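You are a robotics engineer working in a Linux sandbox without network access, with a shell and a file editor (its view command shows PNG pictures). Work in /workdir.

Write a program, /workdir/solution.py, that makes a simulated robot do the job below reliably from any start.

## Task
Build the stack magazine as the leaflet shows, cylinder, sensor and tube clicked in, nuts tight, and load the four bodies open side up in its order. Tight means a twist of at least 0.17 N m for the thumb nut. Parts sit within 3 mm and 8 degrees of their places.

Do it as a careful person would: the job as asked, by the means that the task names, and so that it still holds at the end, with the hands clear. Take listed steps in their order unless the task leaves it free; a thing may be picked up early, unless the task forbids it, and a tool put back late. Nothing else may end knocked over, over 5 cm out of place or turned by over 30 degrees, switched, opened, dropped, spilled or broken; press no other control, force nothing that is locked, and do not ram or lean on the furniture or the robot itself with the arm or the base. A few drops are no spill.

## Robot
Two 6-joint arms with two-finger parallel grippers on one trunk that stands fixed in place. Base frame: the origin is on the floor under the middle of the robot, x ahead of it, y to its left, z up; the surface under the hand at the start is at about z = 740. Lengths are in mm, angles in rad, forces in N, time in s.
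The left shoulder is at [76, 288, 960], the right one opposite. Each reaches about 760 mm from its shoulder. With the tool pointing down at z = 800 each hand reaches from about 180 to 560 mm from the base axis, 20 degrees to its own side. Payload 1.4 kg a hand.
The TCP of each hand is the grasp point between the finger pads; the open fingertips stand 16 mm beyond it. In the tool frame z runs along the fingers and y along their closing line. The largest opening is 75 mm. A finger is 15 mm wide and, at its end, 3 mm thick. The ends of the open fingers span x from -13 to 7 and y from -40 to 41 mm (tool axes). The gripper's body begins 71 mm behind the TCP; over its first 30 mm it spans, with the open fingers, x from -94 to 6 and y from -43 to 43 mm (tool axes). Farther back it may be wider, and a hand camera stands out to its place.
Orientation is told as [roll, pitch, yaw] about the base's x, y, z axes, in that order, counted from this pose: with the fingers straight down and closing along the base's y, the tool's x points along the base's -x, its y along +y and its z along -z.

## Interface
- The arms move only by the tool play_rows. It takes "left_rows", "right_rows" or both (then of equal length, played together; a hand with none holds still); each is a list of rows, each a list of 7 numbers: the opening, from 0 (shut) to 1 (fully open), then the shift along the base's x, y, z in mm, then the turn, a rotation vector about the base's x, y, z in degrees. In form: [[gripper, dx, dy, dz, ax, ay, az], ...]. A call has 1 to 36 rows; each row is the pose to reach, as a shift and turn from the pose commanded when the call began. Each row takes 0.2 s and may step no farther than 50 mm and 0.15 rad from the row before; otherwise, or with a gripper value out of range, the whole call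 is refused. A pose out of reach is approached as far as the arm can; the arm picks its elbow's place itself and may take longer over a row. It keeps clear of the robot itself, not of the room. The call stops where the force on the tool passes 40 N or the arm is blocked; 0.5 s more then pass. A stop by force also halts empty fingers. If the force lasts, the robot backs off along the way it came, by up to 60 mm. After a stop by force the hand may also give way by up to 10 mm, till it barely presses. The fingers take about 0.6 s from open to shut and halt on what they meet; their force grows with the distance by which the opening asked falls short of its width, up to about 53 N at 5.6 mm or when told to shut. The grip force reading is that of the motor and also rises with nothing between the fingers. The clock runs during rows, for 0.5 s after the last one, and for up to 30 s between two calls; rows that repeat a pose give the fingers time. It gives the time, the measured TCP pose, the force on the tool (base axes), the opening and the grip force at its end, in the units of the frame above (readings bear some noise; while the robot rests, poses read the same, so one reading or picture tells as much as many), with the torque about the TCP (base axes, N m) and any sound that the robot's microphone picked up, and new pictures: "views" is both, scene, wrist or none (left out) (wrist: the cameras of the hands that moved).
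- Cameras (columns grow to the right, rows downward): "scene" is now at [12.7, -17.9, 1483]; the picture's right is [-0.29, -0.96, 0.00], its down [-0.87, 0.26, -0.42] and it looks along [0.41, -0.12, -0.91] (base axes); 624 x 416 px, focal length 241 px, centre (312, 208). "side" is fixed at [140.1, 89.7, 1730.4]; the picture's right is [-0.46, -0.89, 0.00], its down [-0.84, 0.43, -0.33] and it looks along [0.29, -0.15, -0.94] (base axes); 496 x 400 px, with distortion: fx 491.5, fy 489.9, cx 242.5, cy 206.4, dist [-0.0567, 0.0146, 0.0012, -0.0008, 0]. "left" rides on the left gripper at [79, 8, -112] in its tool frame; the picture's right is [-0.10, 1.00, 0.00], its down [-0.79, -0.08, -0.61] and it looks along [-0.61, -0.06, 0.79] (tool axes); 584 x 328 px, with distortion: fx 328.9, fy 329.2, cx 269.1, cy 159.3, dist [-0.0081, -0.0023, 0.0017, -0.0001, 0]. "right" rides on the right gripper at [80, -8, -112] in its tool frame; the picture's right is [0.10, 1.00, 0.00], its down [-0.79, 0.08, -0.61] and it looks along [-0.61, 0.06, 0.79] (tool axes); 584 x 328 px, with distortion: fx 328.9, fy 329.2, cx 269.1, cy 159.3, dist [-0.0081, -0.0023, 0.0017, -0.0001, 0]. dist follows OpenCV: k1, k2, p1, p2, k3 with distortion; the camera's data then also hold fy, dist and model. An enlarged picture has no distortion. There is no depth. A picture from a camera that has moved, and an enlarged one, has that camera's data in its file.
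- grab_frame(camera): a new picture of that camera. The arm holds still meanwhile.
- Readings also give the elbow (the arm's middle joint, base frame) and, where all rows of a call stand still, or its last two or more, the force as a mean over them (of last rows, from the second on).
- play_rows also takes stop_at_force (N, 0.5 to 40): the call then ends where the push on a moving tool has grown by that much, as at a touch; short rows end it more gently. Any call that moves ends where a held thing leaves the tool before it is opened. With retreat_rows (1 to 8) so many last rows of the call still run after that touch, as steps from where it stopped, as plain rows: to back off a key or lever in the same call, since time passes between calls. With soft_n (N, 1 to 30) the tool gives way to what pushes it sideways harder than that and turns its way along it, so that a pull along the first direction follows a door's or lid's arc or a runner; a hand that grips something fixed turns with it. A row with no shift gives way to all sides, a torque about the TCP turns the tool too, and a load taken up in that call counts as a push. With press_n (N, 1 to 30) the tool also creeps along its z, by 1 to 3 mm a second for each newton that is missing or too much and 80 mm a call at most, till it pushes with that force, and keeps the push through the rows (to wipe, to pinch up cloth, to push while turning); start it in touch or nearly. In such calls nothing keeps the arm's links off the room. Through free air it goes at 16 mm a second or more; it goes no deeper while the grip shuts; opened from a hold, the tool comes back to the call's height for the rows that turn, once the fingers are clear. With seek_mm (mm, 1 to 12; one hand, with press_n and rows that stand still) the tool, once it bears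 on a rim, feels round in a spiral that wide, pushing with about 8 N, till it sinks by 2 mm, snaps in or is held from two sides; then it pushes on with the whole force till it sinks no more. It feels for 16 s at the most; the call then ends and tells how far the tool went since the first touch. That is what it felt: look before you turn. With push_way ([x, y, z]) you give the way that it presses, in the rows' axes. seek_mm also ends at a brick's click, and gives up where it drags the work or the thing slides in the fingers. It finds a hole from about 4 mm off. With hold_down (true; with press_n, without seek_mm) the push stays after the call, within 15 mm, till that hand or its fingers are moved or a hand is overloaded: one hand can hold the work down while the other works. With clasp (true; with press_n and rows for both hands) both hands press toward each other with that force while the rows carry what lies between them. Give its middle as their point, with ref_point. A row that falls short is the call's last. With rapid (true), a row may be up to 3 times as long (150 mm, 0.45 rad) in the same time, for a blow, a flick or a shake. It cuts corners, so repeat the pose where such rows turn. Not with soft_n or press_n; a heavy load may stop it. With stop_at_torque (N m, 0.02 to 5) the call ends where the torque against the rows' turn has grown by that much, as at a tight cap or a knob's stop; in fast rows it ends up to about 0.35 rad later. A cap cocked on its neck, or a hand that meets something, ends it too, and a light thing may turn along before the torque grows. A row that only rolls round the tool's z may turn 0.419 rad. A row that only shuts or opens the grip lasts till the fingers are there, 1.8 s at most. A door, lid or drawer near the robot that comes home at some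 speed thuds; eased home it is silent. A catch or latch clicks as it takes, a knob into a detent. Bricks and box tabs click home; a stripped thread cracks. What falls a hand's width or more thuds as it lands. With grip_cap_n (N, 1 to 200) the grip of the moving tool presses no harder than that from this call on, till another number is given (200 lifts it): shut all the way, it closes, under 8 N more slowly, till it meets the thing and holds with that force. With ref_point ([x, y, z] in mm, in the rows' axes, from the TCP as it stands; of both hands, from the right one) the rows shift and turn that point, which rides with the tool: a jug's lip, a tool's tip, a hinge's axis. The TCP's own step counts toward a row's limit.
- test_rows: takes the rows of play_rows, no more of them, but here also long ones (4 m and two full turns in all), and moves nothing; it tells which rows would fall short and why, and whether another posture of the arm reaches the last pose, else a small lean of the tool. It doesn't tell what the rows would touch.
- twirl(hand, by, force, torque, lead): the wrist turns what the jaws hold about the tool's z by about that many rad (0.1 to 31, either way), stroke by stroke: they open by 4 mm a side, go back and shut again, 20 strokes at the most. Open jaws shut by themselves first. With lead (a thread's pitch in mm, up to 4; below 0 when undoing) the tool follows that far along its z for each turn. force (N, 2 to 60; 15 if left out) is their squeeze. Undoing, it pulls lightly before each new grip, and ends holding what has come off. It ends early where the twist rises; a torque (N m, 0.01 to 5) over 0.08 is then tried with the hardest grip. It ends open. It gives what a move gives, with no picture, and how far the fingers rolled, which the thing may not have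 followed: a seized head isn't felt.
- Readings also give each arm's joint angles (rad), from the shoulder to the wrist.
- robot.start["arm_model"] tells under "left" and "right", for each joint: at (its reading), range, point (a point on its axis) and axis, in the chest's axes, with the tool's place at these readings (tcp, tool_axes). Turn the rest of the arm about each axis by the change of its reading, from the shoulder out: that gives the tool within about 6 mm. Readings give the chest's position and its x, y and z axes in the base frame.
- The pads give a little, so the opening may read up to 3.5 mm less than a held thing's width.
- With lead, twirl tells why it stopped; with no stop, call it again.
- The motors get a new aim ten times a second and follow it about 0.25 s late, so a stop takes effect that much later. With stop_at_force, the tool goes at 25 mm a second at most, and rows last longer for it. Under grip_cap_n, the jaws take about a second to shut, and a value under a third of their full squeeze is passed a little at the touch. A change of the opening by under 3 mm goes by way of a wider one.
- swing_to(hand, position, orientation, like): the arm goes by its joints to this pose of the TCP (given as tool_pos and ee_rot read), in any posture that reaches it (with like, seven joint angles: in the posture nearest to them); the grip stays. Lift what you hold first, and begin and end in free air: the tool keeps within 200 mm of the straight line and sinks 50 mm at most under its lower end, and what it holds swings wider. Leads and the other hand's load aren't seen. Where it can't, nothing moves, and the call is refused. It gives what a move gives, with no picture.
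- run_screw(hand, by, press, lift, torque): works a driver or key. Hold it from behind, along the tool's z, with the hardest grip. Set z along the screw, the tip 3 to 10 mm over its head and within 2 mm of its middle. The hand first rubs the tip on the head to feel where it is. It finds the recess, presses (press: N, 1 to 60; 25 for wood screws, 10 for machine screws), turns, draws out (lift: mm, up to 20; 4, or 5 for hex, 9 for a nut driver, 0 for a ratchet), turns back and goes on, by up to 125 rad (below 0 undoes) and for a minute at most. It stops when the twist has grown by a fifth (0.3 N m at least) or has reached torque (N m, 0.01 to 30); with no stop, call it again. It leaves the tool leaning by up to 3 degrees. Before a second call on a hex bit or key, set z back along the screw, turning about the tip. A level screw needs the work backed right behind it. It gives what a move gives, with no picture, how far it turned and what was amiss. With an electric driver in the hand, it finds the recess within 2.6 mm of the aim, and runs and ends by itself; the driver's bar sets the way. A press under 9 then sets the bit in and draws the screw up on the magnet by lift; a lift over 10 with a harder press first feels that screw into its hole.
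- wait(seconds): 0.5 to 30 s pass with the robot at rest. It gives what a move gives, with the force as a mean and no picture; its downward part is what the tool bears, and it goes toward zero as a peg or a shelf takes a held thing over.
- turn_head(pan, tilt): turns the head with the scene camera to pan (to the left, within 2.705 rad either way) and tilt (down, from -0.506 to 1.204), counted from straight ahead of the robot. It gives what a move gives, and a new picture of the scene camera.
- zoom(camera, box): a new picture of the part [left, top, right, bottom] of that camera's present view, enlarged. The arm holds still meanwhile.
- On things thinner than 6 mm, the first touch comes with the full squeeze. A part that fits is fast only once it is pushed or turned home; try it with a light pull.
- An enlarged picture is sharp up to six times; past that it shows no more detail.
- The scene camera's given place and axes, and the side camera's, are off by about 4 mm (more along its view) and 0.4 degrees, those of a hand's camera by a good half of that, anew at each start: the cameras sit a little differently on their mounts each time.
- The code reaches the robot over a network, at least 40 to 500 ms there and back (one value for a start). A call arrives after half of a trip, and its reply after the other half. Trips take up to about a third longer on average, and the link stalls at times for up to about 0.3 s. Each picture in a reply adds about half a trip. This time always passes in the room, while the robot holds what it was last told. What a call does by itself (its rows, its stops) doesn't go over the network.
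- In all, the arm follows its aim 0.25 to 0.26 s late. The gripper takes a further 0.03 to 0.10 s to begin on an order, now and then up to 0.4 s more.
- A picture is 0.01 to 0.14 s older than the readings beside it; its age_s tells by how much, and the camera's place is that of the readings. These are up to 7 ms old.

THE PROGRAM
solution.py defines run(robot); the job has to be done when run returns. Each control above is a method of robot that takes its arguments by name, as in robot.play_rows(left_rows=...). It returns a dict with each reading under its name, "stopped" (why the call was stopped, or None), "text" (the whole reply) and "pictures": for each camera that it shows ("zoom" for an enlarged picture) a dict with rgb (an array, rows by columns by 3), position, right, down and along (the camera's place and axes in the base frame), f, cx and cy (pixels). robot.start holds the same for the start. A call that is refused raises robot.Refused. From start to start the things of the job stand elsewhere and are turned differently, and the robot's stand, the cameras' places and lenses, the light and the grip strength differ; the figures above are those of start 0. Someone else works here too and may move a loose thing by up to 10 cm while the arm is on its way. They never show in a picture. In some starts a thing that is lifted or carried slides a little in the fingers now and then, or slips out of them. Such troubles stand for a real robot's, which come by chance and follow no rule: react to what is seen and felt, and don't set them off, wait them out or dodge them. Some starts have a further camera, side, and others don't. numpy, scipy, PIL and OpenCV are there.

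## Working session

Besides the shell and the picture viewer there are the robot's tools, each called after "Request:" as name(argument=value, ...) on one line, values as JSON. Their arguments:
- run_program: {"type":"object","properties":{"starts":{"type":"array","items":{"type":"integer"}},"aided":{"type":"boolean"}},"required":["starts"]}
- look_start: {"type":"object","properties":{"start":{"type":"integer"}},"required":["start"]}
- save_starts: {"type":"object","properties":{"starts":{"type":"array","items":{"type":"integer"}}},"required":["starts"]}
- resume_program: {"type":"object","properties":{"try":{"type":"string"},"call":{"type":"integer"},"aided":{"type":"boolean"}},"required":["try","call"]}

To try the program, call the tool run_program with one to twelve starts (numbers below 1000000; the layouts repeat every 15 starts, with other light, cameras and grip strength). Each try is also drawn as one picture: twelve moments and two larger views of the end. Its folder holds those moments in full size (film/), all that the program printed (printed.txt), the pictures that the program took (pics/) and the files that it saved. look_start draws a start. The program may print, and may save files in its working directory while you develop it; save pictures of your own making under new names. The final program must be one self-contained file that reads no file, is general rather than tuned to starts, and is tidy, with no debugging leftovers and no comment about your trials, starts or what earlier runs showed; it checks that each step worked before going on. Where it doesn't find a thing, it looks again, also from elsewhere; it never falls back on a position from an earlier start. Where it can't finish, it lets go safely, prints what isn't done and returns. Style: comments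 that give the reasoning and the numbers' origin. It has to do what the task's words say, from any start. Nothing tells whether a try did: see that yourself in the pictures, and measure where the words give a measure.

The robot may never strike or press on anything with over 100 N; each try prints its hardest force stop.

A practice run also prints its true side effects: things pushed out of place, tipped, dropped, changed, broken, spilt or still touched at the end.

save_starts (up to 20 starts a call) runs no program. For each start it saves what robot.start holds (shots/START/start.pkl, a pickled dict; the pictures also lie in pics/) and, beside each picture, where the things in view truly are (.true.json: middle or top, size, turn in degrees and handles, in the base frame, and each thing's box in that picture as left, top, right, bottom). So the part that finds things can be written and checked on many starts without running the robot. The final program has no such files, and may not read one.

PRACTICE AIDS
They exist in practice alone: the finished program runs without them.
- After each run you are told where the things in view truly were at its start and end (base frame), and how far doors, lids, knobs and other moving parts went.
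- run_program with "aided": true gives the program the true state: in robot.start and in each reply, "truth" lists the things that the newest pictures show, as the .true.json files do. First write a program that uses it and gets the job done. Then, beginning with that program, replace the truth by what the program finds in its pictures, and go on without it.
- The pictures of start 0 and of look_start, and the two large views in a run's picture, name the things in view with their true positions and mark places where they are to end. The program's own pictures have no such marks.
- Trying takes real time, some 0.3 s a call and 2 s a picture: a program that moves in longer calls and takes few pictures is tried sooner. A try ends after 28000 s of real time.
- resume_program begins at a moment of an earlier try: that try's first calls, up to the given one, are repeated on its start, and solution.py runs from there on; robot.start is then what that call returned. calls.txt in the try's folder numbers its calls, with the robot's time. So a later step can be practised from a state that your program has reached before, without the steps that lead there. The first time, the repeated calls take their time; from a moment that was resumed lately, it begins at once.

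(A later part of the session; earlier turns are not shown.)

```bash
cd /workdir; cat src/90_survey.py src/95_job.py; cat dev/tumble.py
```

```text
# ---------------------------------------------------------------------------
# The survey: what lies where on the table, and what the leaflet asks for.
# ---------------------------------------------------------------------------

# How each material differs from the table round it, as mean and deviation: in the logarithm of
# its brightness, of red over green and of blue over green. Shadows hardly change the last two.
LOOKS = {
    "table": ((-0.08, 0.2), (0, 0.012), (0, 0.011)), "white": ((0, 0.25), (0, 0.012), (0.031, 0.011)),
    "metal": ((-0.25, 0.35), (-0.04, 0.025), (0.1, 0.03)), "black": ((-1.6, 0.4), (-0.04, 0.04), (0.14, 0.06)),
    "yellow": ((-0.8, 0.5), (0.17, 0.05), (-1.1, 0.35)), "brass": ((-0.65, 0.3), (0.09, 0.03), (-0.39, 0.08)),
    "blue": ((-0.65, 0.2), (-0.35, 0.13), (0.55, 0.13)), "red": ((-0.85, 0.35), (0.42, 0.15), (-0.08, 0.16)),
    "purple": ((-1.1, 0.5), (0.37, 0.15), (0.75, 0.25)), "teal": ((-1.1, 0.5), (-0.9, 0.35), (0.04, 0.04)),
    "clear": ((-0.45, 0.2), (-0.27, 0.08), (0.26, 0.09)),
}
LEAST_MATCH, SURE_MATCH = 0.6, 0.78  # shares of a thing's picture that look as expected


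class Scene:
    """A picture of the table, with the chance of each material at every second pixel."""

    def __init__(self, camera, view):
        self.camera, self.view, self.eye = camera, view, camera.eye(view)[0]
        self.grid = np.stack(np.meshgrid(*(np.arange(0.0, n, 2) for n in view.size)), -1)
        self.ground = self.on_level(self.grid, TABLE_Z)
        r, g, b = np.moveaxis(np.log(cv2.GaussianBlur(view.rgb, (0, 0), 1.0)[::2, ::2] + 8), -1, 0)
        looks = np.stack([(r + g + b) / 3, r - g, b - g], -1)
        # The table fills most of the middle. From there a smooth fit follows the light across it.
        u, v = np.moveaxis(self.grid / view.size - 0.5, -1, 0)
        terms = np.stack([u ** 0, u, v, u * u, u * v, v * v], -1)
        self.claimed = np.isfinite(cast(camera.own_items(), view.rays(self.grid).reshape(-1, 3))[0]).reshape(u.shape)
        x, y = np.moveaxis(self.ground[..., :2], -1, 0)
        middle = ~self.claimed & (x > (camera.cell.table_front or 350)) & (x < 640) & (np.abs(y) < 400)
        if middle.mean() < 0.02:
            raise Trouble("the picture shows too little of the table")
        rest = looks - np.median(looks[middle], 0)
        for region in (middle, x < 800, x < 800):
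            bare = region & ~self.claimed & (np.abs(rest) < (0.25, 0.018, 0.018)).all(-1)
            rest = looks - terms @ np.linalg.lstsq(terms[bare][::7], looks[bare][::7], rcond=None)[0]
        self.chances = np.zeros((len(MATERIALS), *u.shape), np.float32)
        for name, look in LOOKS.items():
            mean, deviation = np.transpose(look)
            square = (((rest - mean) / deviation) ** 2).sum(-1)
            self.chances[MATERIALS.index(name)] = (1 + square / 8) ** -6 / deviation.prod() ** 0.5
        self.chances /= self.chances.sum(0) + 0.2  # the rest is for what looks like none of them
        self.chances[LABEL] = self.chances[METAL]  # they have the same hue
        self.chances[HOLE] = np.clip(-0.5 - rest[..., 0], 0, 1)  # dark, of any hue
        # Pixels on an edge are mixed, so each counts half as the best of its neighbours.
        self.chances = (self.chances + ndimage.maximum_filter(self.chances, (1, 3, 3))) / 2

    def on_level(self, pixels, z):
        rays = self.view.rays(pixels) @ self.eye[:3, :3].T
        return self.eye[:3, 3] + rays * (z - self.eye[2, 3]) / np.minimum(rays[..., 2:], -0.01)

    def pixels(self, points):
        return self.view.project(apply(inv(self.eye), points))

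    def chance(self, points, materials):
        """The chance that these points show those materials; under even where they can't be seen."""
        pixels = self.pixels(points)
        x, y = np.moveaxis(np.rint(np.clip(pixels, 0, self.view.size - 2) / 2).astype(int), -1, 0)
        return np.where(self.view.inside(pixels) & ~self.claimed[y, x], self.chances[materials, y, x], 0.45)

    def claim(self, points, materials):
        """Notes that these materials, within the outline of the points, are accounted for."""
        hull = np.zeros(self.claimed.shape, np.uint8)
        points = points[unit(points - self.eye[:3, 3]) @ self.eye[:3, 2] > 0.3]  # not beside or behind the camera
        if len(points) > 2:
            cv2.fillConvexPoly(hull, np.int32(outline_of(self.pixels(points)) / 2), 1)
        self.claimed |= ndimage.binary_dilation(hull, iterations=2) & (self.chances[materials].sum(0) > 0.2)

    def claim_thing(self, thing):
        parts = self.camera.cell.parts_of(thing)
        self.claim(np.concatenate([apply(thing.place @ p, shape.corners) for shape, p in parts]), materials_of(parts))

    def blobs(self, materials, size, height, count):
        """The spots on the table that most look like a patch of these materials, size mm across."""
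        scale = self.view.f[0] / 2 / np.median(np.linalg.norm(self.ground - self.eye[:3, 3], axis=-1))
        cell, (x, y) = self.camera.cell, np.moveaxis(self.ground[..., :2], -1, 0)
        free = ~self.claimed & (x > cell.table_front) & (x < 900) & (y > -600) & (y < cell.wall)
        blob = cv2.GaussianBlur(self.chances[materials].sum(0) * free, (0, 0), size * scale / 4)
        blob *= cv2.blur(np.maximum(self.chances[TABLE], self.claimed), (int(2 * size * scale),) * 2)  # not on the robot
        peaks = (blob == ndimage.maximum_filter(blob, int(size * scale / 2) + 3)) & (blob > 0.05)
        best = self.grid[peaks][np.argsort(-blob[peaks])[:count]]
        return self.on_level(best, TABLE_Z + height / 2) - height / 2 * EZ

    def template(self, parts, place):
        """What should show on a thing at place and in a 5 mm rim round it: points in its frame,
        their materials, and weights that give small marks a say. parts are its shapes and poses."""
        corners = np.concatenate([apply(place @ p, shape.corners) for shape, p in parts])
        pixels = self.pixels(corners)
        rim = 5 * self.view.f[0] / norm(place[:3, 3] - self.eye[:3, 3])
        low, high = pixels.min(0) - rim, pixels.max(0) + rim
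        pitch = np.sqrt((high - low).prod() / 900)
        grid = np.stack(np.meshgrid(*(np.arange(a, b, pitch) for a, b in zip(low, high))), -1)
        rays = self.view.rays(grid).reshape(-1, 3)
        depth, _, materials = cast([(shape, inv(self.eye) @ place @ p) for shape, p in parts], rays)
        hit = np.isfinite(depth)
        points = self.on_level(grid, TABLE_Z).reshape(-1, 3)
        points[hit] = apply(self.eye, rays[hit] * depth[hit, None])
        keep = (ndimage.distance_transform_edt(~hit.reshape(grid.shape[:2])) <= max(rim / pitch, 1)).ravel()
        weights = np.bincount(materials[keep])[materials[keep]] ** -0.4
        return apply(inv(place), points[keep]), materials[keep], weights / weights.sum()

    def match(self, template, place, reach=0.0):
        """The best match of a template within reach of place: the share that fits, and the pose."""
        points, materials, weights = template
        steps = np.array(list(itertools.product(np.linspace(-1, 1, 7), repeat=2)))
        for span in (reach, reach / 3, reach / 9):
            shifts = np.insert(steps * span, 2, 0, 1)
            shares = self.chance(apply(place, points) + shifts[:, None], materials) @ weights
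            place = shifted(place, shifts[shares.argmax()])
        return shares.max(), place


def best_match(matches):
    return max(matches, key=lambda match: match[0], default=(0.0, None))


def find_table(scene):
    """The x of the table's front edge and the y of the wall at its left end."""
    xs, ys = np.arange(200, 950, 2), np.arange(-300, 620, 2)
    bare = scene.chance(np.stack(np.meshgrid(xs, ys, [TABLE_Z]), -1)[:, :, 0], TABLE) > 0.6
    return xs[np.argmax(bare[ys < 300].mean(0) > 0.3)], ys[bare[:, xs > 550].mean(1) > 0.1].max(initial=400)


def on_leaflet(right, up):
    """A point of the A3 leaflet, from the middle of its lower edge; it leans back by 30 degrees."""
    return right, up * np.cos(60 * DEG), up * np.sin(60 * DEG)


def in_step(step, left, down):
    """A point of a step's box, from its top right corner. The boxes are 80 by 87.3 mm, five in a row."""
    row, column = divmod(step - 1, 5)
    return on_leaflet(80 * column - 120 - left, 269 - 87.3 * row - down)


def read_leaflet(scene):
    """The leaflet's pose and the colours of the bodies in its steps 8 to 11; None if it can't be read."""
    marks = [(on_leaflet(right, up), "white") for right in range(-205, 206, 41) for up in (6, 291)]
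    marks += [(on_leaflet(right, up), "white") for right in (-205, 205) for up in range(30, 290, 30)]
    marks += [((right, -out, 0), "table") for right in range(-205, 206, 41) for out in (8, 20)]
    marks += [(on_leaflet(right, up), "table") for right in (-230, -217, 217, 230) for up in (20, 50, 80)]
    for step, (left, down) in itertools.product(range(1, 12), ((21, 3), (24, 3), (21, 6), (24, 6))):
        marks += [(in_step(step, left, down), "metal"), (in_step(step, left + 10, down), "white")]  # the pale blue inset
    marks += [(in_step(4, 10, 9), "yellow"), (in_step(6, 10, 9), "brass")] * 4
    points, materials = np.array([mark[0] for mark in marks]), np.array([MATERIALS.index(mark[1]) for mark in marks])
    template = points, materials, np.full(len(marks), 1 / len(marks))
    starts = itertools.product(range(560, 900, 30), range(-240, 241, 30), np.arange(-125, -54, 5) * DEG)
    starts = np.array([flat_pose(x, y, TABLE_Z, yaw) for x, y, yaw in starts])
    starts = starts[np.argsort(-scene.chance(apply(starts, points), materials).mean(1))[:25]]
    share, place = best_match(scene.match(template, start @ flat_pose(0, 0, 0, turn * DEG), 18)
                              for start in starts for turn in (-1.7, 0, 1.7))
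    share, place = best_match(scene.match(template, place @ flat_pose(0, 0, 0, turn * DEG), 6) for turn in np.arange(-4, 4.1, 0.5))
    # A body fills about half of these 18 mm squares.
    icons = [[in_step(step, left, down) for left in range(1, 20, 2) for down in range(0, 19, 2)] for step in (8, 9, 10, 11)]
    votes = np.array([scene.chance(apply(place, icons), MATERIALS.index(colour)).mean(1) for colour in BODY_COLOURS])
    if share < LEAST_MATCH or votes.max(0).min() < 0.2:
        return None
    return place, [BODY_COLOURS[k] for k in votes.argmax(0)]


def easel_shape():
    """The leaflet's stand, as steps that hem it in with 5 mm to spare."""
    s = Shape(500)
    for k in range(8):
        s.box((-215, 215), (19 * k - 5, 200), (0, 33.5 * (k + 1)), "white")
    return s


def materials_of(parts):
    return list({solid.material for shape, _ in parts for solid in shape.solids})


def search(scene, thing, rest):
    """The best match for a thing in that attitude anywhere in a scene: its share and its pose."""
    parts, kind = scene.camera.cell.parts_of(thing), thing.kind
    size = max(1.5 * kind.radius, kind.height)
    yaws = np.arange(0, 2 * np.pi / (len(kind.spins) if abs(rest[2, 2]) > 0.9 else 1) - 0.01, 20 * DEG)
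    places = [flat_pose(*spot, yaw) @ rest for spot in scene.blobs(materials_of(parts), size, kind.height, 5) for yaw in yaws]
    matches = sorted((scene.match(scene.template(parts, place), place, 0.3 * size) for place in places), key=lambda m: -m[0])
    places = [pose(place[:3, 3], rot(turn * DEG * EZ) @ place[:3, :3]) for _, place in matches[:3] for turn in range(-12, 13, 4)]
    return best_match(scene.match(scene.template(parts, place), place, 4) for place in places)


def locate(scene, thing, matches):
    """Measures a thing at the best of these matches, if its edges bear that out too."""
    fits = []
    for share, place in matches:
        if share > LEAST_MATCH:
            # The place is as unsure as the camera's own, but in this picture it is right to a few mm.
            thing.lay(place, 25, 15 * DEG)
            fit = scene.camera.fit(scene.view, thing, doubt=7)
            if fit.support > LEAST_SUPPORT:
                odds = 0 if place[2, 2] > 0.9 else 0.08 if thing.suspect else 0.25  # against its having tumbled
                fits.append((share + fit.support / 2 - odds, place, fit))
    thing.lost = True
    if fits:
        _, place, fit = best_match(fits)
        thing.lay(place, 25, 15 * DEG)
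        scene.camera.believe(fit)
        scene.claim_thing(thing)


def locate_lost(scene):
    """Seeks the lost things in a scene. Large ones come first, as they hold likenesses of small
    ones. Those that match less well when upright come last, and may have tumbled."""
    cell = scene.camera.cell
    for shape, place in cell.easel:
        scene.claim(apply(place, shape.corners), np.arange(1, len(MATERIALS)))
    unsure = []
    for thing in sorted((t for t in cell.things if not t.host), key=lambda t: (t.lost, -t.kind.radius)):
        if not thing.lost:
            scene.claim_thing(thing)
            continue
        match = search(scene, thing, pose())
        locate(scene, thing, [match] if match[0] > SURE_MATCH or thing is cell.base else [])
        unsure += [(match[0], thing)] * thing.lost
    for _, thing in sorted(unsure, key=lambda pair: -pair[0]):
        locate(scene, thing, [search(scene, thing, rest) for rest in thing.kind.rests])


def learn_room(scene):
    """Notes the table's bounds and the leaflet, and from that the parts to look for."""
    cell, leaflet = scene.camera.cell, read_leaflet(scene)
    if not leaflet:
        raise Trouble("the leaflet can't be read")
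    cell.table_front, cell.wall = find_table(scene)
    cell.easel = [(easel_shape(), leaflet[0])]
    cell.seats = seats_for(leaflet[1])
    cell.things = [Thing(cell.belief, name) for name in ("base", *(seat.name for seat in cell.seats))]
    cell.base = cell.things[0]


def survey(cell, pan):
    """Finds all loose things anew. What the head doesn't see, the hands look for from close by."""
    for arm in cell.arms:
        arm.park()
    scene = Scene(cell.head, cell.head.mosaic(pan))
    if not cell.seats:
        learn_room(scene)
    for thing in cell.things:
        thing.lost = not thing.host
        thing.suspect = any(twin.suspect and not twin.host for twin in cell.things if twin.name == thing.name)
    locate_lost(scene)
    calibrate(cell)
    for y, x in itertools.product((300, 100, -130, -360), (cell.table_front + 90, 560)):
        if any(thing.lost for thing in cell.things):
            arm = cell.arms[y < 0]
            arm.travel(arm.vantage(np.array([x, y, TABLE_Z]), 0, 170), look=True)
            locate_lost(Scene(arm, arm.view))
    for thing in cell.loose():
        if thing.suspect or tilt_of(thing.place) > 0.5:
            inspect(cell, thing)


def inspect(cell, thing):
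    """Tells from close by how a thing lies; from the head, some attitudes look much alike."""
    arm = look_at(cell, thing)
    scene = Scene(arm, arm.view)
    for other in cell.things:
        if other is not thing and not (other.lost or other.host):
            scene.claim_thing(other)
    locate(scene, thing, [search(scene, thing, rest) for rest in thing.kind.rests])
    thing.suspect = thing.lost


def calibrate(cell):
    """Shows the base to each hand from three sides, which tells most of the arm's errors."""
    for arm in cell.arms:
        if not arm.calibrated and not cell.base.lost:
            for roll, height in ((0, 150), (1.2, 130), (-1.2, 130)):
                arm.travel(arm.vantage(cell.base.place[:3, 3], roll, height), look=True)
                if arm.mount is arm.given_mount:
                    arm.find_fingers()
                sight(arm, cell.base)
            arm.calibrated = True


def find_window(cell, sensor):
    """Tells the sensor's front from its back, by a hand's picture of one of its broad sides."""
    middle = apply(sensor.place, (0, 0, 21))
    eyes = np.concatenate([middle + radius * spokes(EZ, 16) + 170 * EZ for radius in (130, 200, 270)])
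    arm = look_from(cell, eyes[np.abs(unit(eyes - middle) @ sensor.place[:3, 1]) > 0.4], middle)
    sight(arm, sensor)
    place = inv(arm.eye(arm.view)[0]) @ sensor.place
    side = np.sign(inv(place)[1, 3])
    patches = [[(x, 8 * side, middle + z) for x in (-3, 0, 3) for z in (-3, 0, 3)] for middle in (23, 9)]
    r, g, b = np.log(np.median(arm.view.sample(arm.view.project(apply(place, patches))), 1) + 8).T
    redder = (r - g)[0] - (r - g)[1]  # 0.3 to 0.6 for the window against the yellow below it
    if (r - b).min() < 0.2 or 0.08 < abs(redder) < 0.16:
        raise Trouble("the sensor's window can't be made out")
    if (redder > 0.12) == (side > 0):
        sensor.rest = sensor.rest @ flat_pose(0, 0, 0, np.pi)


# ---------------------------------------------------------------------------
# The job: the leaflet's steps in their order, each one checked.
# ---------------------------------------------------------------------------

def relocate(move):
    take(move.arm, move.thing, move.hold, move.width)
    put(move.arm, move.goal)


def stand_up(cell, thing):
    """Turns a thing that has tumbled the right way up again."""
    for _ in range(6):
        if tilt_of(thing.place) < 0.5:
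            return
        relocate(plan_turn(cell, thing))
    raise Trouble(f"the {thing.name} doesn't get upright")


def flip_nut(arm):
    """Takes a nut that has proved to be upside down off its stud, and turns it over on the table."""
    nut = arm.held
    arm.follow([shifted(arm.tool, 25 * EZ)], pace=3)
    set_aside(arm)
    sight(arm, nut)
    nut.rest = nut.rest @ nut.kind.resting(rot(np.pi * EY))
    stand_up(arm.cell, nut)


def bring_base(cell):
    """Drags the base to where the hands can work on it, after clearing the way."""
    for _ in range(14):
        move = plan_drag(cell)
        if not move:
            return
        if in_lane(cell, move):
            relocate(plan_aside(cell, move, move.goal))
        else:
            drag(move)
    raise Trouble("the base doesn't get to a good place")


def fill(cell, seat):
    """Brings a part to its seat, by way of the table if one grip won't do; gives the arm."""
    if not cell.loose(seat.name):
        raise Trouble(f"the {seat.name} can't be found")
    if seat.name == "sensor":
        find_window(cell, cell.loose("sensor")[0])
    for _ in range(6):
        move, ends_there = plan_step(cell, seat)
        if ends_there:
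            arm, place = move.arm, inv(cell.base.place) @ move.goal
            take(arm, move.thing, move.hold, move.width)
            (drop_in if seat.name.endswith("body") else insert)(arm, seat, place)
            if seat.name == "nut" and upside_down(arm, place):
                flip_nut(arm)
                continue
            if seat.name == "pusher":
                push_to_stop(arm)
                place[0, 3] = PUSHER_STOP - 0.5
            seat.part, move.thing.host, move.thing.seat = move.thing, cell.base, place
            arm.held = None
            if seat.name != "nut":
                leave(arm, 45)
            return arm
        relocate(move)
    raise Trouble(f"the {seat.name} can't be brought to its place")


def confirm(cell, arm, seat):
    """Checks by pictures, from up to three sides, that a part sits where it should. If it doesn't,
    it counts as loose again."""
    thing, base = seat.part, cell.base
    for _ in range(3):
        arm = arm or look_at(cell, thing)
        base.doubt(0.5, 0.3 * DEG)
        sight(arm, base)
        place, support = seated(arm, thing, 1.5, 1.5 * DEG)
        shift, turn = gap(thing.seat, place)
        if support > LEAST_SUPPORT and shift < 2.5 and turn < 4 * DEG:
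            return
        arm.mishaps.append(arm.tool)
        arm = None
    seat.part = None
    thing.lay(base.place @ place, 2, 2 * DEG)
    raise Trouble(f"the {thing.name} doesn't sit as it should")


def work(cell, attempt):
    """Looks at the table and goes on from the first step that isn't done."""
    survey(cell, pan=(0.0, 0.2, -0.2)[attempt % 3])
    if cell.base.lost:
        raise Trouble("the base can't be found")
    if cell.jammed:
        unjam(cell)
        survey(cell, pan=0.0)
    for thing in cell.loose():
        stand_up(cell, thing)
    bring_base(cell)
    for seat in cell.seats:
        if seat.done:
            continue
        arm = None if seat.part else fill(cell, seat)
        if seat.name == "nut":
            tighten(*reach_nut(cell, seat.part, arm), seat.part)
        elif seat.name.endswith("body"):
            seen = confirm_top(cell)
            if len(cell.stack) in (1, 4) and not (centre_lowest(cell) or seen):
                raise Trouble(f"the {seat.name} isn't seen on the channel's floor")
        else:
            confirm(cell, arm, seat)
        seat.done = True


def let_go(arm):
    """Frees a hand after a trouble: it sets down what it still holds, and rises."""
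    thing = arm.held
    if thing and arm.width > 4:
        arm.follow([arm.raised(arm.tool, 30)], pace=8)
        set_aside(arm)
    elif arm.tool[2, 3] < TABLE_Z + 160:
        leave(arm, 50)
    arm.held = None


def run(robot):
    cell = Cell(robot)
    for arm in cell.arms:
        arm.find_fingers()
    failures = []  # how many steps were done at each trouble
    while len(failures) < 20 and failures[-6:].count(sum(seat.done for seat in cell.seats)) < 6:
        try:
            for arm in cell.arms if failures else ():
                let_go(arm)
            work(cell, failures.count(sum(seat.done for seat in cell.seats)))
            for arm in cell.arms:
                arm.park()
            print("The stack magazine is built and loaded.")
            return
        except (Trouble, robot.Refused) as trouble:
            print(f"Trouble: {trouble}.")
            failures.append(sum(seat.done for seat in cell.seats))
            for arm in cell.arms:
                arm.mishaps += [] if arm.errand is PARKS[arm.name] else [arm.errand]
    for arm in cell.arms:
        with contextlib.suppress(Trouble, robot.Refused):
            let_go(arm)
            arm.park()
    print("Not done:", ", ".join(seat.name for seat in cell.seats if not seat.done) or "any step")
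BASES={0: [515.0, 23.0], 1: [501.0, 109.0], 2: [476.0, -64.0], 3: [558.0, 58.0], 4: [571.0, -11.0], 5: [515.0, 18.0], 6: [608.0, -7.0], 7: [472.0, -5.0], 8: [531.0, -1.0], 9: [633.0, 49.0], 10: [505.0, 43.0], 11: [576.0, 112.0], 12: [483.0, 30.0], 13: [575.0, 40.0], 14: [468.0, 61.0]}

JOBS={7:[('nut',2),('sensor',1)],8:[('teal body',1),('tube',1)],9:[('yellow body',2),('cylinder',1)],10:[('nut',2),('purple body',1)],11:[('sensor',1),('pusher',2)],12:[('tube',1),('nut',1)],
      13:[('purple body',2),('bridge',2)],14:[('nut',2),('yellow body',1)],0:[('sensor',1),('teal body',2)],1:[('pusher',1),('purple body',1)],2:[('tube',1),('cylinder',1)],3:[('nut',1),('sensor',1)]}
def tip(cell,thing):
    axes=thing.place[:3,:3]
    for short,axis in itertools.product(range(0,21,5),(EX,-EX,EY,-EY)):
        tipped=axes@rot((90-short)*DEG*axis)
        if len(Grips(thing.kind.holds,axes[2],tipped[2]).tools) and tipped[2,2]<axes[2,2]-0.5:
            places,room=free_places(cell,thing,rest=thing.kind.resting(tipped))
            room=np.minimum(room.min(1),places[:,0,0,3]-cell.table_front); places=places[room>=np.median(room)]
            move=plan_move(cell,thing,places[::len(places)//16+1].reshape(-1,4,4))
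            if move: say('-- TIP',_d(move)); relocate(move); return
    say('-- no tip',thing.name)
_bb=bring_base
def bring_base(cell):
    if hasattr(bring_base,'done'):
        if SHORT: raise Enough
        return _bb(cell)
    if not SHORT: _bb(cell)
    bring_base.done=1
    b=[t['centre'][:2] for t in cell.robot.start['truth'] if t['name']=='magazine base'][0]
    for name,n in JOBS.get(min(BASES,key=lambda k:norm(np.subtract(BASES[k],b))),[]):
        t=min(cell.loose(name),key=lambda t:t.place[0,3])
        try:
            for _ in range(n): tip(cell,t)
        except Trouble:
            for arm in cell.arms: let_go(arm)
        t.suspect=True
    raise Trouble('tumbled on purpose')
SHORT=True
```

```bash
cd /workdir; cat tools/tr.sh; for s in 8 12; do echo == $s; grep -n -E "TIP|turn|put|inspect|SURVEY|TROUBLE|Trouble|take" runs/051_start$s/trace.txt | cut -c1-220 | head -50; done
```

```text
#!/bin/sh
# tr.sh RUNDIR from to : trace lines of these calls
grep -v 'search scene\|fit scene\|search left\|search right\|SURVEY? base' /workdir/runs/$1/trace.txt | awk -v a=$2 -v b=$3 '{n=substr($1,2)+0; if(n>=a&&n<=b)print}' | sed 's/ *\[ */ [/g; s/  */ /g; s/^ \[//; s/; the commanded pose.*one//' | cut -c1-${4:-150}
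== 8
26:[19 67s]   SURVEY? base  [530.5  -2.2 740. ] yaw -95.8 tilt 0.0 TRUE [531.0, -1.0] z[740.0, 803.0] yaw -96.0 tilt 0
27:[19 67s] -- TIP teal body:r lean 50/40 w40 cost 4.0 from [ 585. -356.] to [ 289. -403.] 115
30:[29 94s]   put [ 289.1 -404.   759.7] yaw -104.4 tilt 90.0 TRUE [295.0, -390.0] z[736.0, 784.0] yaw 165.0 tilt 90
31:[29 94s] -- TIP tube:r lean 45/45 w48 cost 3.5 from [ 454. -226.] to [ 550. -446.] 62
35:[40 128s]   put [ 551.  -445.6  764. ] yaw 142.1 tilt 90.0 TRUE [518.0, -416.0] z[735.0, 793.0] yaw 52.0 tilt 90
36:[40 128s] !!!!! TROUBLE tumbled on purpose < <module> run run work bring_base
68:[54 159s]   inspect tube  [ 484.2 -392.9  764. ] yaw -37.5 tilt 90.0 TRUE [518.0, -416.0] z[735.0, 793.0] yaw 52.0 tilt 90
73:[55 163s]   inspect teal body  [ 290.1 -403.7  759.7] yaw 75.6 tilt 90.0 TRUE [295.0, -390.0] z[736.0, 784.0] yaw 165.0 tilt 90
74:[55 163s]   SURVEY? base  [531.9  -2.5 740. ] yaw -95.7 tilt 0.0 TRUE [531.0, -1.0] z[740.0, 803.0] yaw -96.0 tilt 0
75:[55 163s] -- turn tube:r lean 5/5 w48 cost 0.4 from [ 485. -393.] to [ 398. -307.] 63 tilt 90 -> 90 TRUE [518.0, -416.0] z[735.0, 793.0] yaw 52.0 tilt 90
78:[65 197s]   put [ 398.2 -307.4  764. ] yaw 62.4 tilt 90.0 TRUE [417.0, -271.0] z[735.0, 793.0] yaw 153.0 tilt 90
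79:[65 197s] -- turn tube:r lean 35/55 w48 cost 3.8 from [ 398. -307.] to [ 542. -360.] 22 tilt 90 -> 0 TRUE [417.0, -271.0] z[735.0, 793.0] yaw 153.0 tilt 90
82:[74 220s]   put [ 543.9 -360.3  740. ] yaw 22.3 tilt 0.0 TRUE [540.0, -360.0] z[740.0, 824.0] yaw 98.0 tilt 180
83:[74 220s] -- turn teal body:r lean 40/50 w40 cost 4.0 from [ 291. -402.] to [ 467. -270.] -45 tilt 90 -> 0 TRUE [295.0, -390.0] z[736.0, 784.0] yaw 165.0 tilt 90
86:[82 244s] !!!!! TROUBLE the right arm was held up (short of its goal) < relocate new put follow play_poses
87:[83 246s] !!!!! TROUBLE the right arm was held up (short of its goal) < run new let_go follow play_poses
118:[103 295s]   inspect teal body  [ 462.  -204.   759.7] yaw -43.4 tilt 90.0 TRUE [468.0, -214.0] z[737.0, 783.0] yaw -132.0 tilt 90
119:[103 295s]   SURVEY? base  [531.9  -3.2 740. ] yaw -95.6 tilt 0.0 TRUE [531.0, -1.0] z[740.0, 803.0] yaw -96.0 tilt 0
120:[103 295s]   SURVEY? tube  [ 541.  -363.7  740. ] yaw -8.7 tilt 0.0 TRUE [540.0, -360.0] z[740.0, 824.0] yaw 98.0 tilt 180
121:[103 295s] -- turn teal body:r lean 0/0 w40 cost 0.2 from [ 462. -204.] to [ 419. -193.] 97 tilt 90 -> 90 TRUE [468.0, -214.0] z[737.0, 783.0] yaw -132.0 tilt 90
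124:[111 329s]   put [ 418.2 -193.1  759.7] yaw 96.9 tilt 90.0 TRUE [412.0, -183.0] z[740.0, 780.0] yaw -169.0 tilt 90
125:[111 329s] -- turn teal body:r lean 35/50 w40 cost 3.3 from [ 418. -193.] to [ 441. -211.] 57 tilt 90 -> 5 TRUE [412.0, -183.0] z[740.0, 780.0] yaw -169.0 tilt 90
128:[121 360s]   put [ 442.4 -208.6  740. ] yaw 57.0 tilt 0.0 TRUE [436.0, -211.0] z[740.0, 765.0] yaw -123.0 tilt 180
== 12
29:[19 73s]   SURVEY? base  [482.3  29.1 740. ] yaw -84.7 tilt 0.0 TRUE [483.0, 30.0] z[740.0, 803.0] yaw -85.0 tilt 0
30:[19 73s] -- TIP tube:r lean 50/40 w48 cost 3.5 from [ 581. -179.] to [ 398. -320.] -87
33:[27 99s] !!!!! TROUBLE the right arm was held up (short of its goal) < relocate new put follow play_poses
34:[28 101s] !!!!! TROUBLE the right arm was held up (short of its goal) < bring_base new let_go follow play_poses
58:[47 151s]   inspect tube  [ 461.3 -353.7  740. ] yaw -7.7 tilt 0.0 TRUE [466.0, -354.0] z[740.0, 824.0] yaw -75.0 tilt 0
59:[47 151s]   SURVEY? base  [481.4  29.  740. ] yaw -84.8 tilt 0.0 TRUE [483.0, 30.0] z[740.0, 803.0] yaw -85.0 tilt 0
```

```bash
cd /workdir; tools/tr.sh 051_start12 19 32 260; sed -n 20,34p runs/051_start12/calls.txt | cut -c1-260; cat dev/trace.py
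```

```text
19 73s] -- TIP tube:r lean 50/40 w48 cost 3.5 from [581. -179.] to [398. -320.] -87
23 88s] took tube in 4 w 46.7 gf 57.5
26 96s] held tube d0 sup 1.00 [-0.3 0.1 0.1] [-0.2 0.3 0.2] w 46.7
27 99s] !!!!! TROUBLE the right arm was held up (short of its goal) < relocate new put follow play_poses
28 101s] !!!!! TROUBLE the right arm was held up (short of its goal) < bring_base new let_go follow play_poses
29 103s] set aside tube
20 77.8 s play_rows
21 82.2 s play_rows
22 86.0 s play_rows
23 88.0 s play_rows
24 94.5 s play_rows
25 96.2 s play_rows
26 96.5 s zoom
27 98.8 s play_rows
28 100.8 s play_rows
29 102.8 s play_rows
30 109.5 s play_rows
31 111.7 s play_rows
32 113.3 s play_rows
33 117.1 s play_rows
34 119.0 s play_rows
class Enough(BaseException): pass
def _wrap(name,before=None,after=None,owner=None):
    old=getattr(owner,name) if owner else globals()[name]
    def new(*a,**k):
        s=before and before(*a,**k)
        r=old(*a,**k)
        if after: after(r,s,*a,**k)
        return r
    setattr(owner,name,new) if owner else globals().__setitem__(name,new)
def _d(m): return f"{m.thing.name}:{m.arm.name[0]} lean {tilt_of(m.thing.place@m.hold@pose(axes=DOWN))/DEG:.0f}/{tilt_of(m.goal@m.hold@pose(axes=DOWN))/DEG:.0f} w{m.width} cost {m.cost:.1f} from {m.thing.place[:2,3].round()} to {m.goal[:2,3].round()} {yaw_of(m.goal)/DEG:.0f}"
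def _now(arm,seat): return stepf(pose(axes=seat[:3,:3])@inv(arm.cell.base.place@seat)@arm.tool@arm.grip@pose(axes=seat[:3,:3].T))
def _fit(f,s,cam,views,thing,*a,**k):
    if thing.host and thing.name.endswith('body'): pass
    elif f.support<0.6 or cam.name!='scene' and norm(pose_step(inv(f.guess)@f.place)[:3])>4: say(f'    fit {cam.name} {thing.name} sup {f.support:.2f} innov {stepf(inv(f.guess)@f.place)}')
_wrap('fit',after=_fit,owner=Camera)
_wrap('find_fingers',after=lambda r,s,arm:say('fingers',r,stepf(inv(arm.given_mount)@arm.mount)),owner=Arm)
_wrap('look_at_held',after=lambda f,s,arm,v,d=1:(f.support<0.6 or d==0 or gap(arm.mount@f.place,arm.taken)[0]>3) and say(f'    held {arm.held.name} d{d} sup {f.support:.2f} {stepf(arm.mount@f.place@inv(arm.taken))} w {arm.width}'),owner=Arm)
_wrap('miss_of',after=lambda h,s,arm,place:say('    at',_now(arm,place),'F',arm.reply[arm.name+'_wrist_force']))
_wrap('line_up',lambda arm,*a:arm.cell.robot.n,lambda r,n,arm,base,seat,*a:say('    lined in',arm.cell.robot.n-n,_now(arm,seat)))
_wrap('turn_nut',after=lambda t,s,arm,nut,turns,**o:(arm.reply['stopped'] or not o) and say(f'    nut h {nut.seat[2,3]:.2f} rows {len(turns)} twist {t} {(arm.reply["stopped"] or "")[:30]}'))
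_wrap('search',after=lambda r,s,scene,thing,rest:r[0]>0.55 and say(f'  search {scene.camera.name} {thing.name} {r[0]:.2f}',fmt(r[1])))
_wrap('learn_room',after=lambda r,s,scene:say('room',CELL[0].table_front,CELL[0].wall,fmt(CELL[0].easel[0][1]),[x.name[0] for x in CELL[0].seats[7:]]))
_wrap('plan_step',lambda cell,seat:checkpoint(cell,'plan '+seat.name),lambda r,s,cell,seat:say('=====' if r[1] else '-- stop',_d(r[0])))
_wrap('plan_drag',lambda cell:checkpoint(cell,'plan drag'),lambda r,s,cell:say('-- drag',r and _d(r),'base',fmt(cell.base.place),tfmt(true_of(cell,cell.base))))
_wrap('plan_aside',after=lambda r,s,*a:say('-- aside',_d(r)))
_wrap('take',lambda arm,*a:arm.cell.robot.n,lambda r,n,arm,thing,*a:say('  took',thing.name,'in',arm.cell.robot.n-n,'w',arm.width,'gf',arm.reply[arm.name+'_gripper_force']))
_wrap('seated',after=lambda r,s,arm,thing,*a:thing.name!='nut' and say('  seated',stepf(inv(thing.seat)@r[0]),f'{r[1]:.2f}',tfmt(true_of(arm.cell,thing))))
_wrap('find_window',lambda c,t:t.place,lambda r,p,c,t:say('  window',stepf(inv(p)@t.place)))
_wrap('let_go',lambda arm:checkpoint(arm.cell,'let go') if arm.name=='left' else 0)
_wrap('confirm_top',lambda cell:checkpoint(cell,'confirm body'))
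_wrap('centre_lowest',lambda cell:checkpoint(cell,'centre'))
_wrap('find_body',after=lambda r,s,arm,body,*a:say('  body',f'{r[0]:.2f}',r[1],'base',fmt(body.host.place),tfmt(true_of(arm.cell,body))))
_wrap('lift_out',lambda arm,seat,h:say('  lift out',arm.held.name,arm.width,tfmt(true_of(arm.cell,arm.held))),lambda r,s,arm,seat,h:say('  out',[tfmt(t) for t in arm.cell.robot.truth or [] if 'body' in t['name'] or 'stack' in t['name']]))
_wrap('plan_turn',lambda cell,t:checkpoint(cell,'turn'),lambda r,s,cell,t:say('-- turn',_d(r),'tilt',round(tilt_of(t.place)/DEG),'->',round(tilt_of(r.goal)/DEG),tfmt(true_of(cell,t))))
_wrap('put',lambda arm,g:arm.held,lambda r,t,arm,g:say('  put',fmt(t.place),tfmt(true_of(arm.cell,t))))
_wrap('poke',after=lambda r,s,cell:say('  poke',r[0].name,stepf(r[1])))
_wrap('tighten',lambda arm,yaws,nut:checkpoint(arm.cell,'tighten'))
_wrap('inspect',after=lambda r,s,cell,t:say('  inspect',t.name,'LOST'*t.lost,fmt(t.place),tfmt(true_of(cell,t))))
_wrap('set_aside',lambda arm:say('  set aside',arm.held.name))
_wrap('reach_nut',after=lambda r,s,cell,nut,h:say('  nut arm',r[0].name,[len(arc_round(a,nut)) for a in cell.arms]))
_wrap('push_to_stop',after=lambda r,s,arm:say('    pushed to',stepf(inv(arm.cell.base.place)@arm.tool@arm.grip),arm.reply[arm.name+'_wrist_force']))
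_wrap('ease',after=lambda r,s,arm:say('    eased',arm.reply[arm.name+'_wrist_force']),owner=Arm)
_trouble=Trouble.__init__
def _tr(self,msg):
    _trouble(self,msg); say('!!!!! TROUBLE',msg,'<',' '.join(f.name for f in traceback.extract_stack()[-6:-1]))
Trouble.__init__=_tr
_Cell=Cell.__init__
def _ci(self,robot):
    CELL[:]=[self]
    if not RESUME: _Cell(self,robot)
    if RESUME:
        old,_=restore(robot); self.jammed=False; self.__dict__.update(old.__dict__)
        for c in self.arms+[self.head]: c.cell=self
        if 'fixtures' in self.__dict__: self.easel=self.__dict__.pop('fixtures')[:1]
        for s,n in zip(self.seats,seats_for(['purple','yellow','teal','purple'])): s.spins,s.holds,s.costs=n.spins,n.holds,n.costs
        Arm.find_fingers=lambda arm:True
Cell.__init__=_ci
_survey=survey
def survey(cell,*a,**k):
    if RESUME and not hasattr(survey,'once'): survey.once=1; return
    _survey(cell,*a,**k)
    for t in cell.things:
        q=true_of(cell,t)
        if not t.host and (t.lost or q and (norm(np.subtract(q['centre'][:2],t.corners.mean(0)[:2]))>22 or abs(q['tilt']-tilt_of(t.place)/DEG)>10)): say('  SURVEY?',t.name,'LOST'*t.lost,fmt(t.place),tfmt(q))
    if STOP_AFTER=='survey':
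        find_window(cell,cell.loose('sensor')[0])
        for t in cell.things: say('  =',t.name,'LOST'*t.lost,fmt(t.place),tfmt(true_of(cell,t)))
        raise Enough
_run=run
def run(robot):
    robot=Shim(robot)
    try: _run(robot)
    except Enough: pass
    except Exception: print(traceback.format_exc()[-900:]); LOG.append(traceback.format_exc())
    robot.save(); print('calls',robot.n,'t',robot.t)
```

```bash
cd /workdir; cat tools/lib.py; cat tools/show.py; cat src/30_parts.py
```

```text
import glob,os,pickle,sys
import numpy as np
np.set_printoptions(suppress=True,precision=2,linewidth=170)
_src=''.join(open(f).read() for f in sorted(glob.glob('/workdir/src/[0-9]*.py')))
exec(compile(_src,'solution_all','exec'))
open('/tmp/solution_all.py','w').write(_src)
def loadlog(n):
    return pickle.load(open(glob.glob(f'/workdir/runs/{n:03d}_*/log.pkl')[0],'rb'))
def bright(rgb,g=0.6): return ((np.clip(rgb,0,255)/255.)**g*255).astype('u1')[...,::-1].copy()
def draw(view,items,sc=2,g=0.6,crop=False,others=()):
    im=cv2.resize(bright(view.rgb,g),None,fx=sc,fy=sc,interpolation=cv2.INTER_CUBIC); allp=[]
    for k,(sh,pl) in enumerate(items):
        p=Probes(view,sh,pl,[it for j,it in enumerate(items) if j!=k]+list(others))
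        for u,s in zip(p.pixels,p.signed):
            c=(u+0.5)*sc-0.5
            cv2.circle(im,(int(c[0]*16),int(c[1]*16)),14,(0,0,255) if s else (0,200,0),-1,cv2.LINE_AA,4)
        allp.append(p.pixels)
    if crop:
        a=np.concatenate(allp)
        if len(a):
            lo=np.maximum((a.min(0)-15)*sc,0).astype(int); hi=((a.max(0)+15)*sc).astype(int)
            im=im[lo[1]:hi[1],lo[0]:hi[0]]
    return im
def tile(ims,cols,f='/tmp/a.png',w=None):
    if w: ims=[cv2.resize(i,None,fx=min(w[0]/i.shape[1],w[1]/i.shape[0]),fy=min(w[0]/i.shape[1],w[1]/i.shape[0]),interpolation=cv2.INTER_AREA) for i in ims]
    W=max(i.shape[1] for i in ims); H=max(i.shape[0] for i in ims)
    M=np.zeros((H*((len(ims)+cols-1)//cols),W*cols,3),'u1')
    for k,i in enumerate(ims): M[k//cols*H:k//cols*H+i.shape[0],k%cols*W:k%cols*W+i.shape[1]]=i
    cv2.imwrite(f,M)
def truth_pose(t):
    return flat_pose(t['centre'][0],t['centre'][1],t['foot_top_z'][0],t['yaw']*DEG)
def opened(d):
    d=glob.glob(f'/workdir/runs/{int(d):03d}_*')[0] if str(d).isdigit() else '/workdir/runs/'+d
    start,log,marks=pickle.load(open(d+'/log.pkl','rb'))
    total=len(open(d+'/calls.txt').read().strip().split('\n')); off=total-len(log)
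    return start,{off+1+k:e for k,e in enumerate(log)},marks
_opened=opened
def opened(d):
    start,log,marks=_opened(d)
    for n,k,r in log.values():
        for p in r.get('pictures',{}).values():
            if p['rgb'].ndim<3: p['rgb']=cv2.imdecode(p['rgb'],1)
    return start,log,marks
import io
class Stub: pass
def cell_at(start,marks,call):
    robot=Stub(); robot.start=start
    class U(pickle.Unpickler):
        def persistent_load(s,p):
            return {'robot':lambda:robot,'view':lambda:None,'reply':lambda:None,'cls':lambda:globals()[p[1]],'kind':lambda:KINDS[p[1]],'shape':lambda:KINDS[p[1]].shape}[p[0]]()
    cell=U(io.BytesIO(marks[max(k for k in marks if k<=call)][1])).load()[0]
    for a in cell.arms: a.__dict__.setdefault('mishaps',[])
    return cell
def arm_at(cell,log,call):
    r=log[call][2]; arm=[a for a in cell.arms if a.name in r['pictures']][0]
    for a in cell.arms: a.take(r)
    arm.view=View(r['pictures'][arm.name]); arm.reading=arm.view.pose@inv(arm.given_mount); cell.belief.fade(arm.rest,0,arm.REST); return arm
def stepf(p): s=pose_step(p); return f'{s[:3].round(1)} {(s[3:]/DEG).round(1)}'
def fmt(p): return f'{p[:3,3].round(1)} yaw {yaw_of(p)/DEG:.1f} tilt {tilt_of(p)/DEG:.1f}'
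def drawfit(fit,sc=2,g=0.6):
    im=cv2.resize(bright(fit.view.rgb,g),None,fx=sc,fy=sc,interpolation=cv2.INTER_CUBIC); p=fit.probes(fit.place,4)
    for u,s in zip(p.pixels,p.signed):
        c=(u+0.5)*sc-0.5; cv2.circle(im,(int(c[0]*16),int(c[1]*16)),14,(0,0,255) if s else (0,200,0),-1,cv2.LINE_AA,4)
    return im
def mosaic_at(log,call):
    t=[log[call+1+k][2]['pictures']['zoom'] for k in range(9)]
    return View({**t[0],'rgb':np.vstack([np.hstack([x['rgb'] for x in t[3*j:3*j+3]]) for j in range(3)])})
class Replay:
    """fake robot that gives back the logged replies"""
    class Refused(Exception): pass
    def __init__(s,start,log,n): s.start,s.log,s.n=start,log,n
    def __getattr__(s,name):
        def f(**k):
            s.n+=1
            assert s.log[s.n][0]==name,(s.n,name,s.log[s.n][0])
            return s.log[s.n][2]
        return f
def replay_at(start,log,marks,call):
    cell=cell_at(start,marks,call); cell.robot=Replay(start,log,call); cell.__dict__.setdefault('jammed',False)
    for c in cell.arms+[cell.head]:
        c.view=View(next((log[k][2]['pictures'][c.name] for k in range(call,0,-1) if k in log and c.name in log[k][2].get('pictures',{})),start['pictures'][c.name]))
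    for a in cell.arms: a.reply=next(log[k][2] for k in range(call,0,-1) if 'left_ee_rot' in log[k][2])
    return cell
# show.py RUN call... : pictures of these calls (negative = from the end; a-b = range)
exec(open('/workdir/tools/lib.py').read())
start,log,marks=opened(sys.argv[1]); ims=[]; cs=[]
for a in sys.argv[2:]: cs+=list(range(int(a.split('-')[0]),int(a.split('-')[1])+1)) if '-' in a[1:] else [int(a)]
for c in cs:
    c=c if c>0 else max(log)+1+c
    for name,p in log[c][2].get('pictures',{}).items():
        im=bright(p['rgb'],0.7); cv2.putText(im,f'{c} {name}',(5,15),0,0.5,(0,0,255),1); ims.append(im)
tile(ims,min(3,len(ims)))


# ---------------------------------------------------------------------------
# The parts, measured by fitting these shapes to close pictures from many sides. Each has its
# origin under its middle. Rounded edges make boxes look 0.3 to 0.4 mm smaller all round.
# ---------------------------------------------------------------------------

STUDS = ((-45.0, 58.0), (-45.0, -58.0))
STUD_TOP = 63.0


def add_pocket(shape, x, y, floor, top):
    """Four 4 mm walls with a lead-in chamfer round the given inner span."""
    for axis, span, ends in ((0, x, y), (1, (y[0] - 4, y[1] + 4), x)):
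        for end, way in zip(ends, (-1, 1)):
            shape.prism([(end, floor), (end + 4 * way, floor), (end + 4 * way, top),
                         (end + 1.2 * way, top), (end, top - 1.75)], *span, "black", axis)


def base_shape():
    """+x points to the cylinder's end, +y to the sensor's side."""
    s = Shape(3.0)
    s.box((-121.4, 121.4), (-69.3, 69.3), (1.0, 8.2), "metal")
    s.box((-120, 117.3), (-29, 29), (8.2, 12.7), "metal")
    for way in (-1, 1):
        y = sorted((21.3 * way, 28.7 * way))
        s.box((-73.7, 35.0), y, (12.7, 37.4), "black")
        s.box((-119.85, -73.7), y, (12.7, 19.35), "black")
    for x, y in STUDS:
        s.rod((x, y, 8.2), 29.6, 7.9, "metal")
        s.rod((x, y, 37.8), 24.2, 2.97, "metal")
    s.box((-120, -113.3), (-20.7, 20.7), (12.7, 23.6), "black")
    s.box((31.6, 35.2), (-21.3, 21.3), (12.7, 23.6), "black")
    s.box((36, 116.7), (-15.45, 15.45), (12.7, 18.45), "metal")
    add_pocket(s, (39.5, 112.3), (-11.4, 11.4), 18.45, 24.75)
    add_pocket(s, (-110.6, -85.6), (37.5, 54.45), 8.2, 15.65)
    s.box((25, 95.1), (-55.1, -41), (8.2, 8.25), "label")
    return s


def pusher_shape():
    s = Shape(1.5)
    s.box((-26.7, 5.9), (-19.75, 19.75), (0.3, 21.6), "white")
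    s.box((5.9, 26.8), (-19.8, 19.8), (0.3, 12.8), "white")
    s.bore((18, 0, 4), 8.8, 4.72, "hole")
    return s


def cylinder_shape():
    """The rod points along -x; the pin under its brass end enters the pusher's hole."""
    s = Shape(1.5)
    for x in ((-24.1, -10.7), (33.7, 47.1)):
        s.box(x, (-10.75, 10.75), (0.4, 21.5), "metal")
    for x in (-17.5, 40.5):
        s.rod((x, 0, 21.5), 8.9, 4.5, "metal")
        s.rod((x, 0, 30.4), 1.4, 4.55, "blue")
        s.bore((x, 0, 30.4), 1.4, 3.35, "hole")
    s.rod((-10.7, 0, 11), 44.4, 9.0, "metal", EX)
    s.rod((-37.7, 0, 11), 13.6, 3.0, "metal", EX)
    s.box((-47.3, -37.7), (-4.7, 4.7), (8.4, 14.8), "brass")
    s.rod((-42.5, 0, 2.2), 6.2, 3.35, "metal")
    return s


def sensor_shape():
    """The red window is on the -y face."""
    s = Shape(1.2)
    s.box((-11.7, 11.7), (-7.7, 7.7), (0.4, 33.6), "yellow")
    s.rod((0, 0, 33.6), 8.0, 3.8, "metal")
    s.box((-6.9, 6.9), (-8.3, -7.7), (16, 30), "red")
    return s


def bridge_shape():
    s = Shape(2.5)
    x, y, cut = 27.65, 69.4, 6.4
    s.prism([(x, y - cut), (x - cut, y), (cut - x, y), (-x, y - cut),
             (-x, cut - y), (cut - x, -y), (x - cut, -y), (x, cut - y)], 0.2, 13.9, "black")
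    s.bore((0, 0, 5), 8.9, 24.33, "black")
    s.bore((0, 0, 0.2), 4.9, 21.23, "black")
    for way in (-1, 1):
        s.bore((0, 58 * way, 0.2), 13.7, 3.6, "black")
    return s


def nut_shape():
    s = Shape(1.0)
    for bottom, height, radius in ((1.1, 9.9, 10.95), (11, 1, 10)):  # its edges are chamfered
        s.rod((0, 0, bottom), height, radius, "brass")
        s.bore((0, 0, bottom), height, 3.35, "hole")
    return s


def tube_shape():
    s = Shape(2.0, clear=True)
    s.rod((0, 0, 0), 84, 24, "clear")
    s.bore((0, 0, 0), 84, 21.8, "clear")
    return s


def body_shape(colour):
    s = Shape(1.5)
    s.rod((0, 0, 0.2), 24.7, 19.7, colour)
    s.bore((0, 0, 4), 20.9, 17.04, "hole")
    s.rod((0, 0, 4), 20.7, 12.21, colour)
    s.bore((0, 0, 4), 20.7, 10.69, "hole")
    return s


class Kind:
    """A kind of part: its shape, how many turns about its upright leave it the same, and its holds.

    A hold is the point to put the pads on, the line along which they close, the width there and
    a cost. Holds that cost 1 or more serve only to move the part about on the table.
    """

    def __init__(self, shape, symmetry, *holds, tumbles=(EY, 2 * EY)):
        self.shape, self.holds = shape, holds
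        self.spins = np.array([flat_pose(0, 0, 0, 2 * np.pi * k / symmetry) for k in range(symmetry)])
        self.height = shape.corners[:, 2].max()
        self.radius = np.linalg.norm(shape.corners[:, :2], axis=1).max()
        # The attitudes in which it can lie, upright first.
        self.rests = [pose()] + [self.resting(rot(np.multiply(turn, np.pi / 2))) for turn in tumbles]

    def resting(self, axes):
        """Its pose with these axes, on the ground and with its middle over the origin."""
        corners = self.shape.corners @ axes.T
        if axes[2, 2] > 0.999:
            return pose(axes=axes)
        return pose(-np.r_[corners.mean(0)[:2], corners[:, 2].min()], axes)

    def landing(self, place):
        """The pose in which it comes to rest on the ground when it is let go at place, a little tipped."""
        place = max(place @ self.spins, key=lambda place: np.abs(place[2, [0, 2]]).max())
        face = np.abs(place[2, :3]).argmax()
        normal = place[:3, face] * np.sign(place[2, face])
        axis = np.cross(normal, EZ)
        rest = self.resting(rot(axis / np.sinc(np.arcsin(norm(axis)) / np.pi)) @ place[:3, :3])
        return shifted(rest, (apply(place, self.shape.corners) - apply(rest, self.shape.corners)).mean(0) * [1, 1, 0])


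ROUND = 18  # round parts are planned for in steps of 20 degrees
BODY_COLOURS = ("purple", "yellow", "teal")
KINDS = {
    # The posts under the studs are the base's only handles that a hand can lean away from.
    "base": Kind(base_shape(), 1, *(((*stud, 24), axis, 16, 0) for stud in STUDS for axis in spokes(EZ, 24)[:12]),
                 tumbles=()),
    # In the channel there is room for the fingers only on the pusher's high block.
    "pusher": Kind(pusher_shape(), 1, ((-10.4, 0, 20.5), EX, 33, 0), ((0, 0, 8), EX, 54, 1.2),
                   ((-5, 0, 9), EY, 40, 1), tumbles=(EX, -EX, -EY, 2 * EX)),
    "cylinder": Kind(cylinder_shape(), 1, ((40.4, 0, 16), EY, 22, 0), ((-17.4, 0, 16), EY, 22, 0.3),
                     ((11.5, 0, 9), EY, 18, 1), ((-17.5, 0, 28), EX, 9, 4), ((40.5, 0, 28), EX, 9, 4),
                     tumbles=(EX, -EX)),
    "sensor": Kind(sensor_shape(), 1, ((0, 0, 21), EX, 24, 0), ((0, 0, 21), EY, 16, 0.2),
                   tumbles=(EX, -EX, EY, -EY)),
    "bridge": Kind(bridge_shape(), 2, ((0, 0, 8), EX, 56, 0), tumbles=(2 * EX,)),
    "nut": Kind(nut_shape(), ROUND, ((0, 0, 8), EY, 22, 0), ((0, 0, 4), EY, 22, 1), tumbles=(EY,)),
    "tube": Kind(tube_shape(), ROUND, ((0, 0, 40), EY, 48, 0), tumbles=(EY,)),
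    # The fingers don't fit into the tube, so they leave a body's lower half free.
    **{colour + " body": Kind(body_shape(colour), ROUND, ((0, 0, 20), EY, 40, 0), ((0, 0, 10), EY, 40, 1))
       for colour in BODY_COLOURS},
}


class Seat:
    """Where a part belongs in the base's frame.

    It meets its guides depth mm higher up, and goes in if it lies within play mm there. The hand
    may lean by so many degrees while it brings it.
    """

    def __init__(self, name, position, depth, play, lean):
        self.name, self.pose, self.depth, self.play, self.lean = name, pose(position), depth, play, lean * DEG
        self.holds = [hold for hold in KINDS[name].holds if hold[3] < 1]
        self.spins = KINDS[name].spins  # the turns in which the part may come, and what each costs
        self.costs = np.zeros(len(self.spins))
        self.clicks = name in ("cylinder", "sensor", "tube")
        self.part = None  # the thing that has been brought here
        self.done = False


def seats_for(colours):
    """The leaflet's steps 2 to 11, with bodies of these colours.

    A nut's seat is where its thread begins, a body's is where the hand lets it fall.
    """
    seats = [Seat("pusher", (2.5, 0, 12.5), 25, 0.8, 35), Seat("cylinder", (64.4, 0, 18.45), 6.3, 0.6, 25),
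             Seat("sensor", (-98.1, 46, 8.2), 7.5, 0.6, 25), Seat("bridge", (-45, 0, 38), 25, 0.5, 30),
             *(Seat("nut", (*stud, 58), 5, 0.5, 0) for stud in STUDS), Seat("tube", (-45, 0, 42.3), 9.6, 0.6, 25),
             *(Seat(colour + " body", (-45, 0, 116.3), 10, 0.8, 35) for colour in colours)]
    # A body may tip toward one finger as they part. The first one, which has to pass between the
    # channel's walls, may only tip along the channel, or its edge can catch on one of them. The
    # next ones had better tip across it, so as not to knock the first one along.
    along = np.abs(seats[7].spins[:, 0, 1])
    seats[7].costs = np.where(along > 0.85, 0, np.inf)
    seats[8].costs = seats[9].costs = 1.5 * along ** 2
    return seats
```

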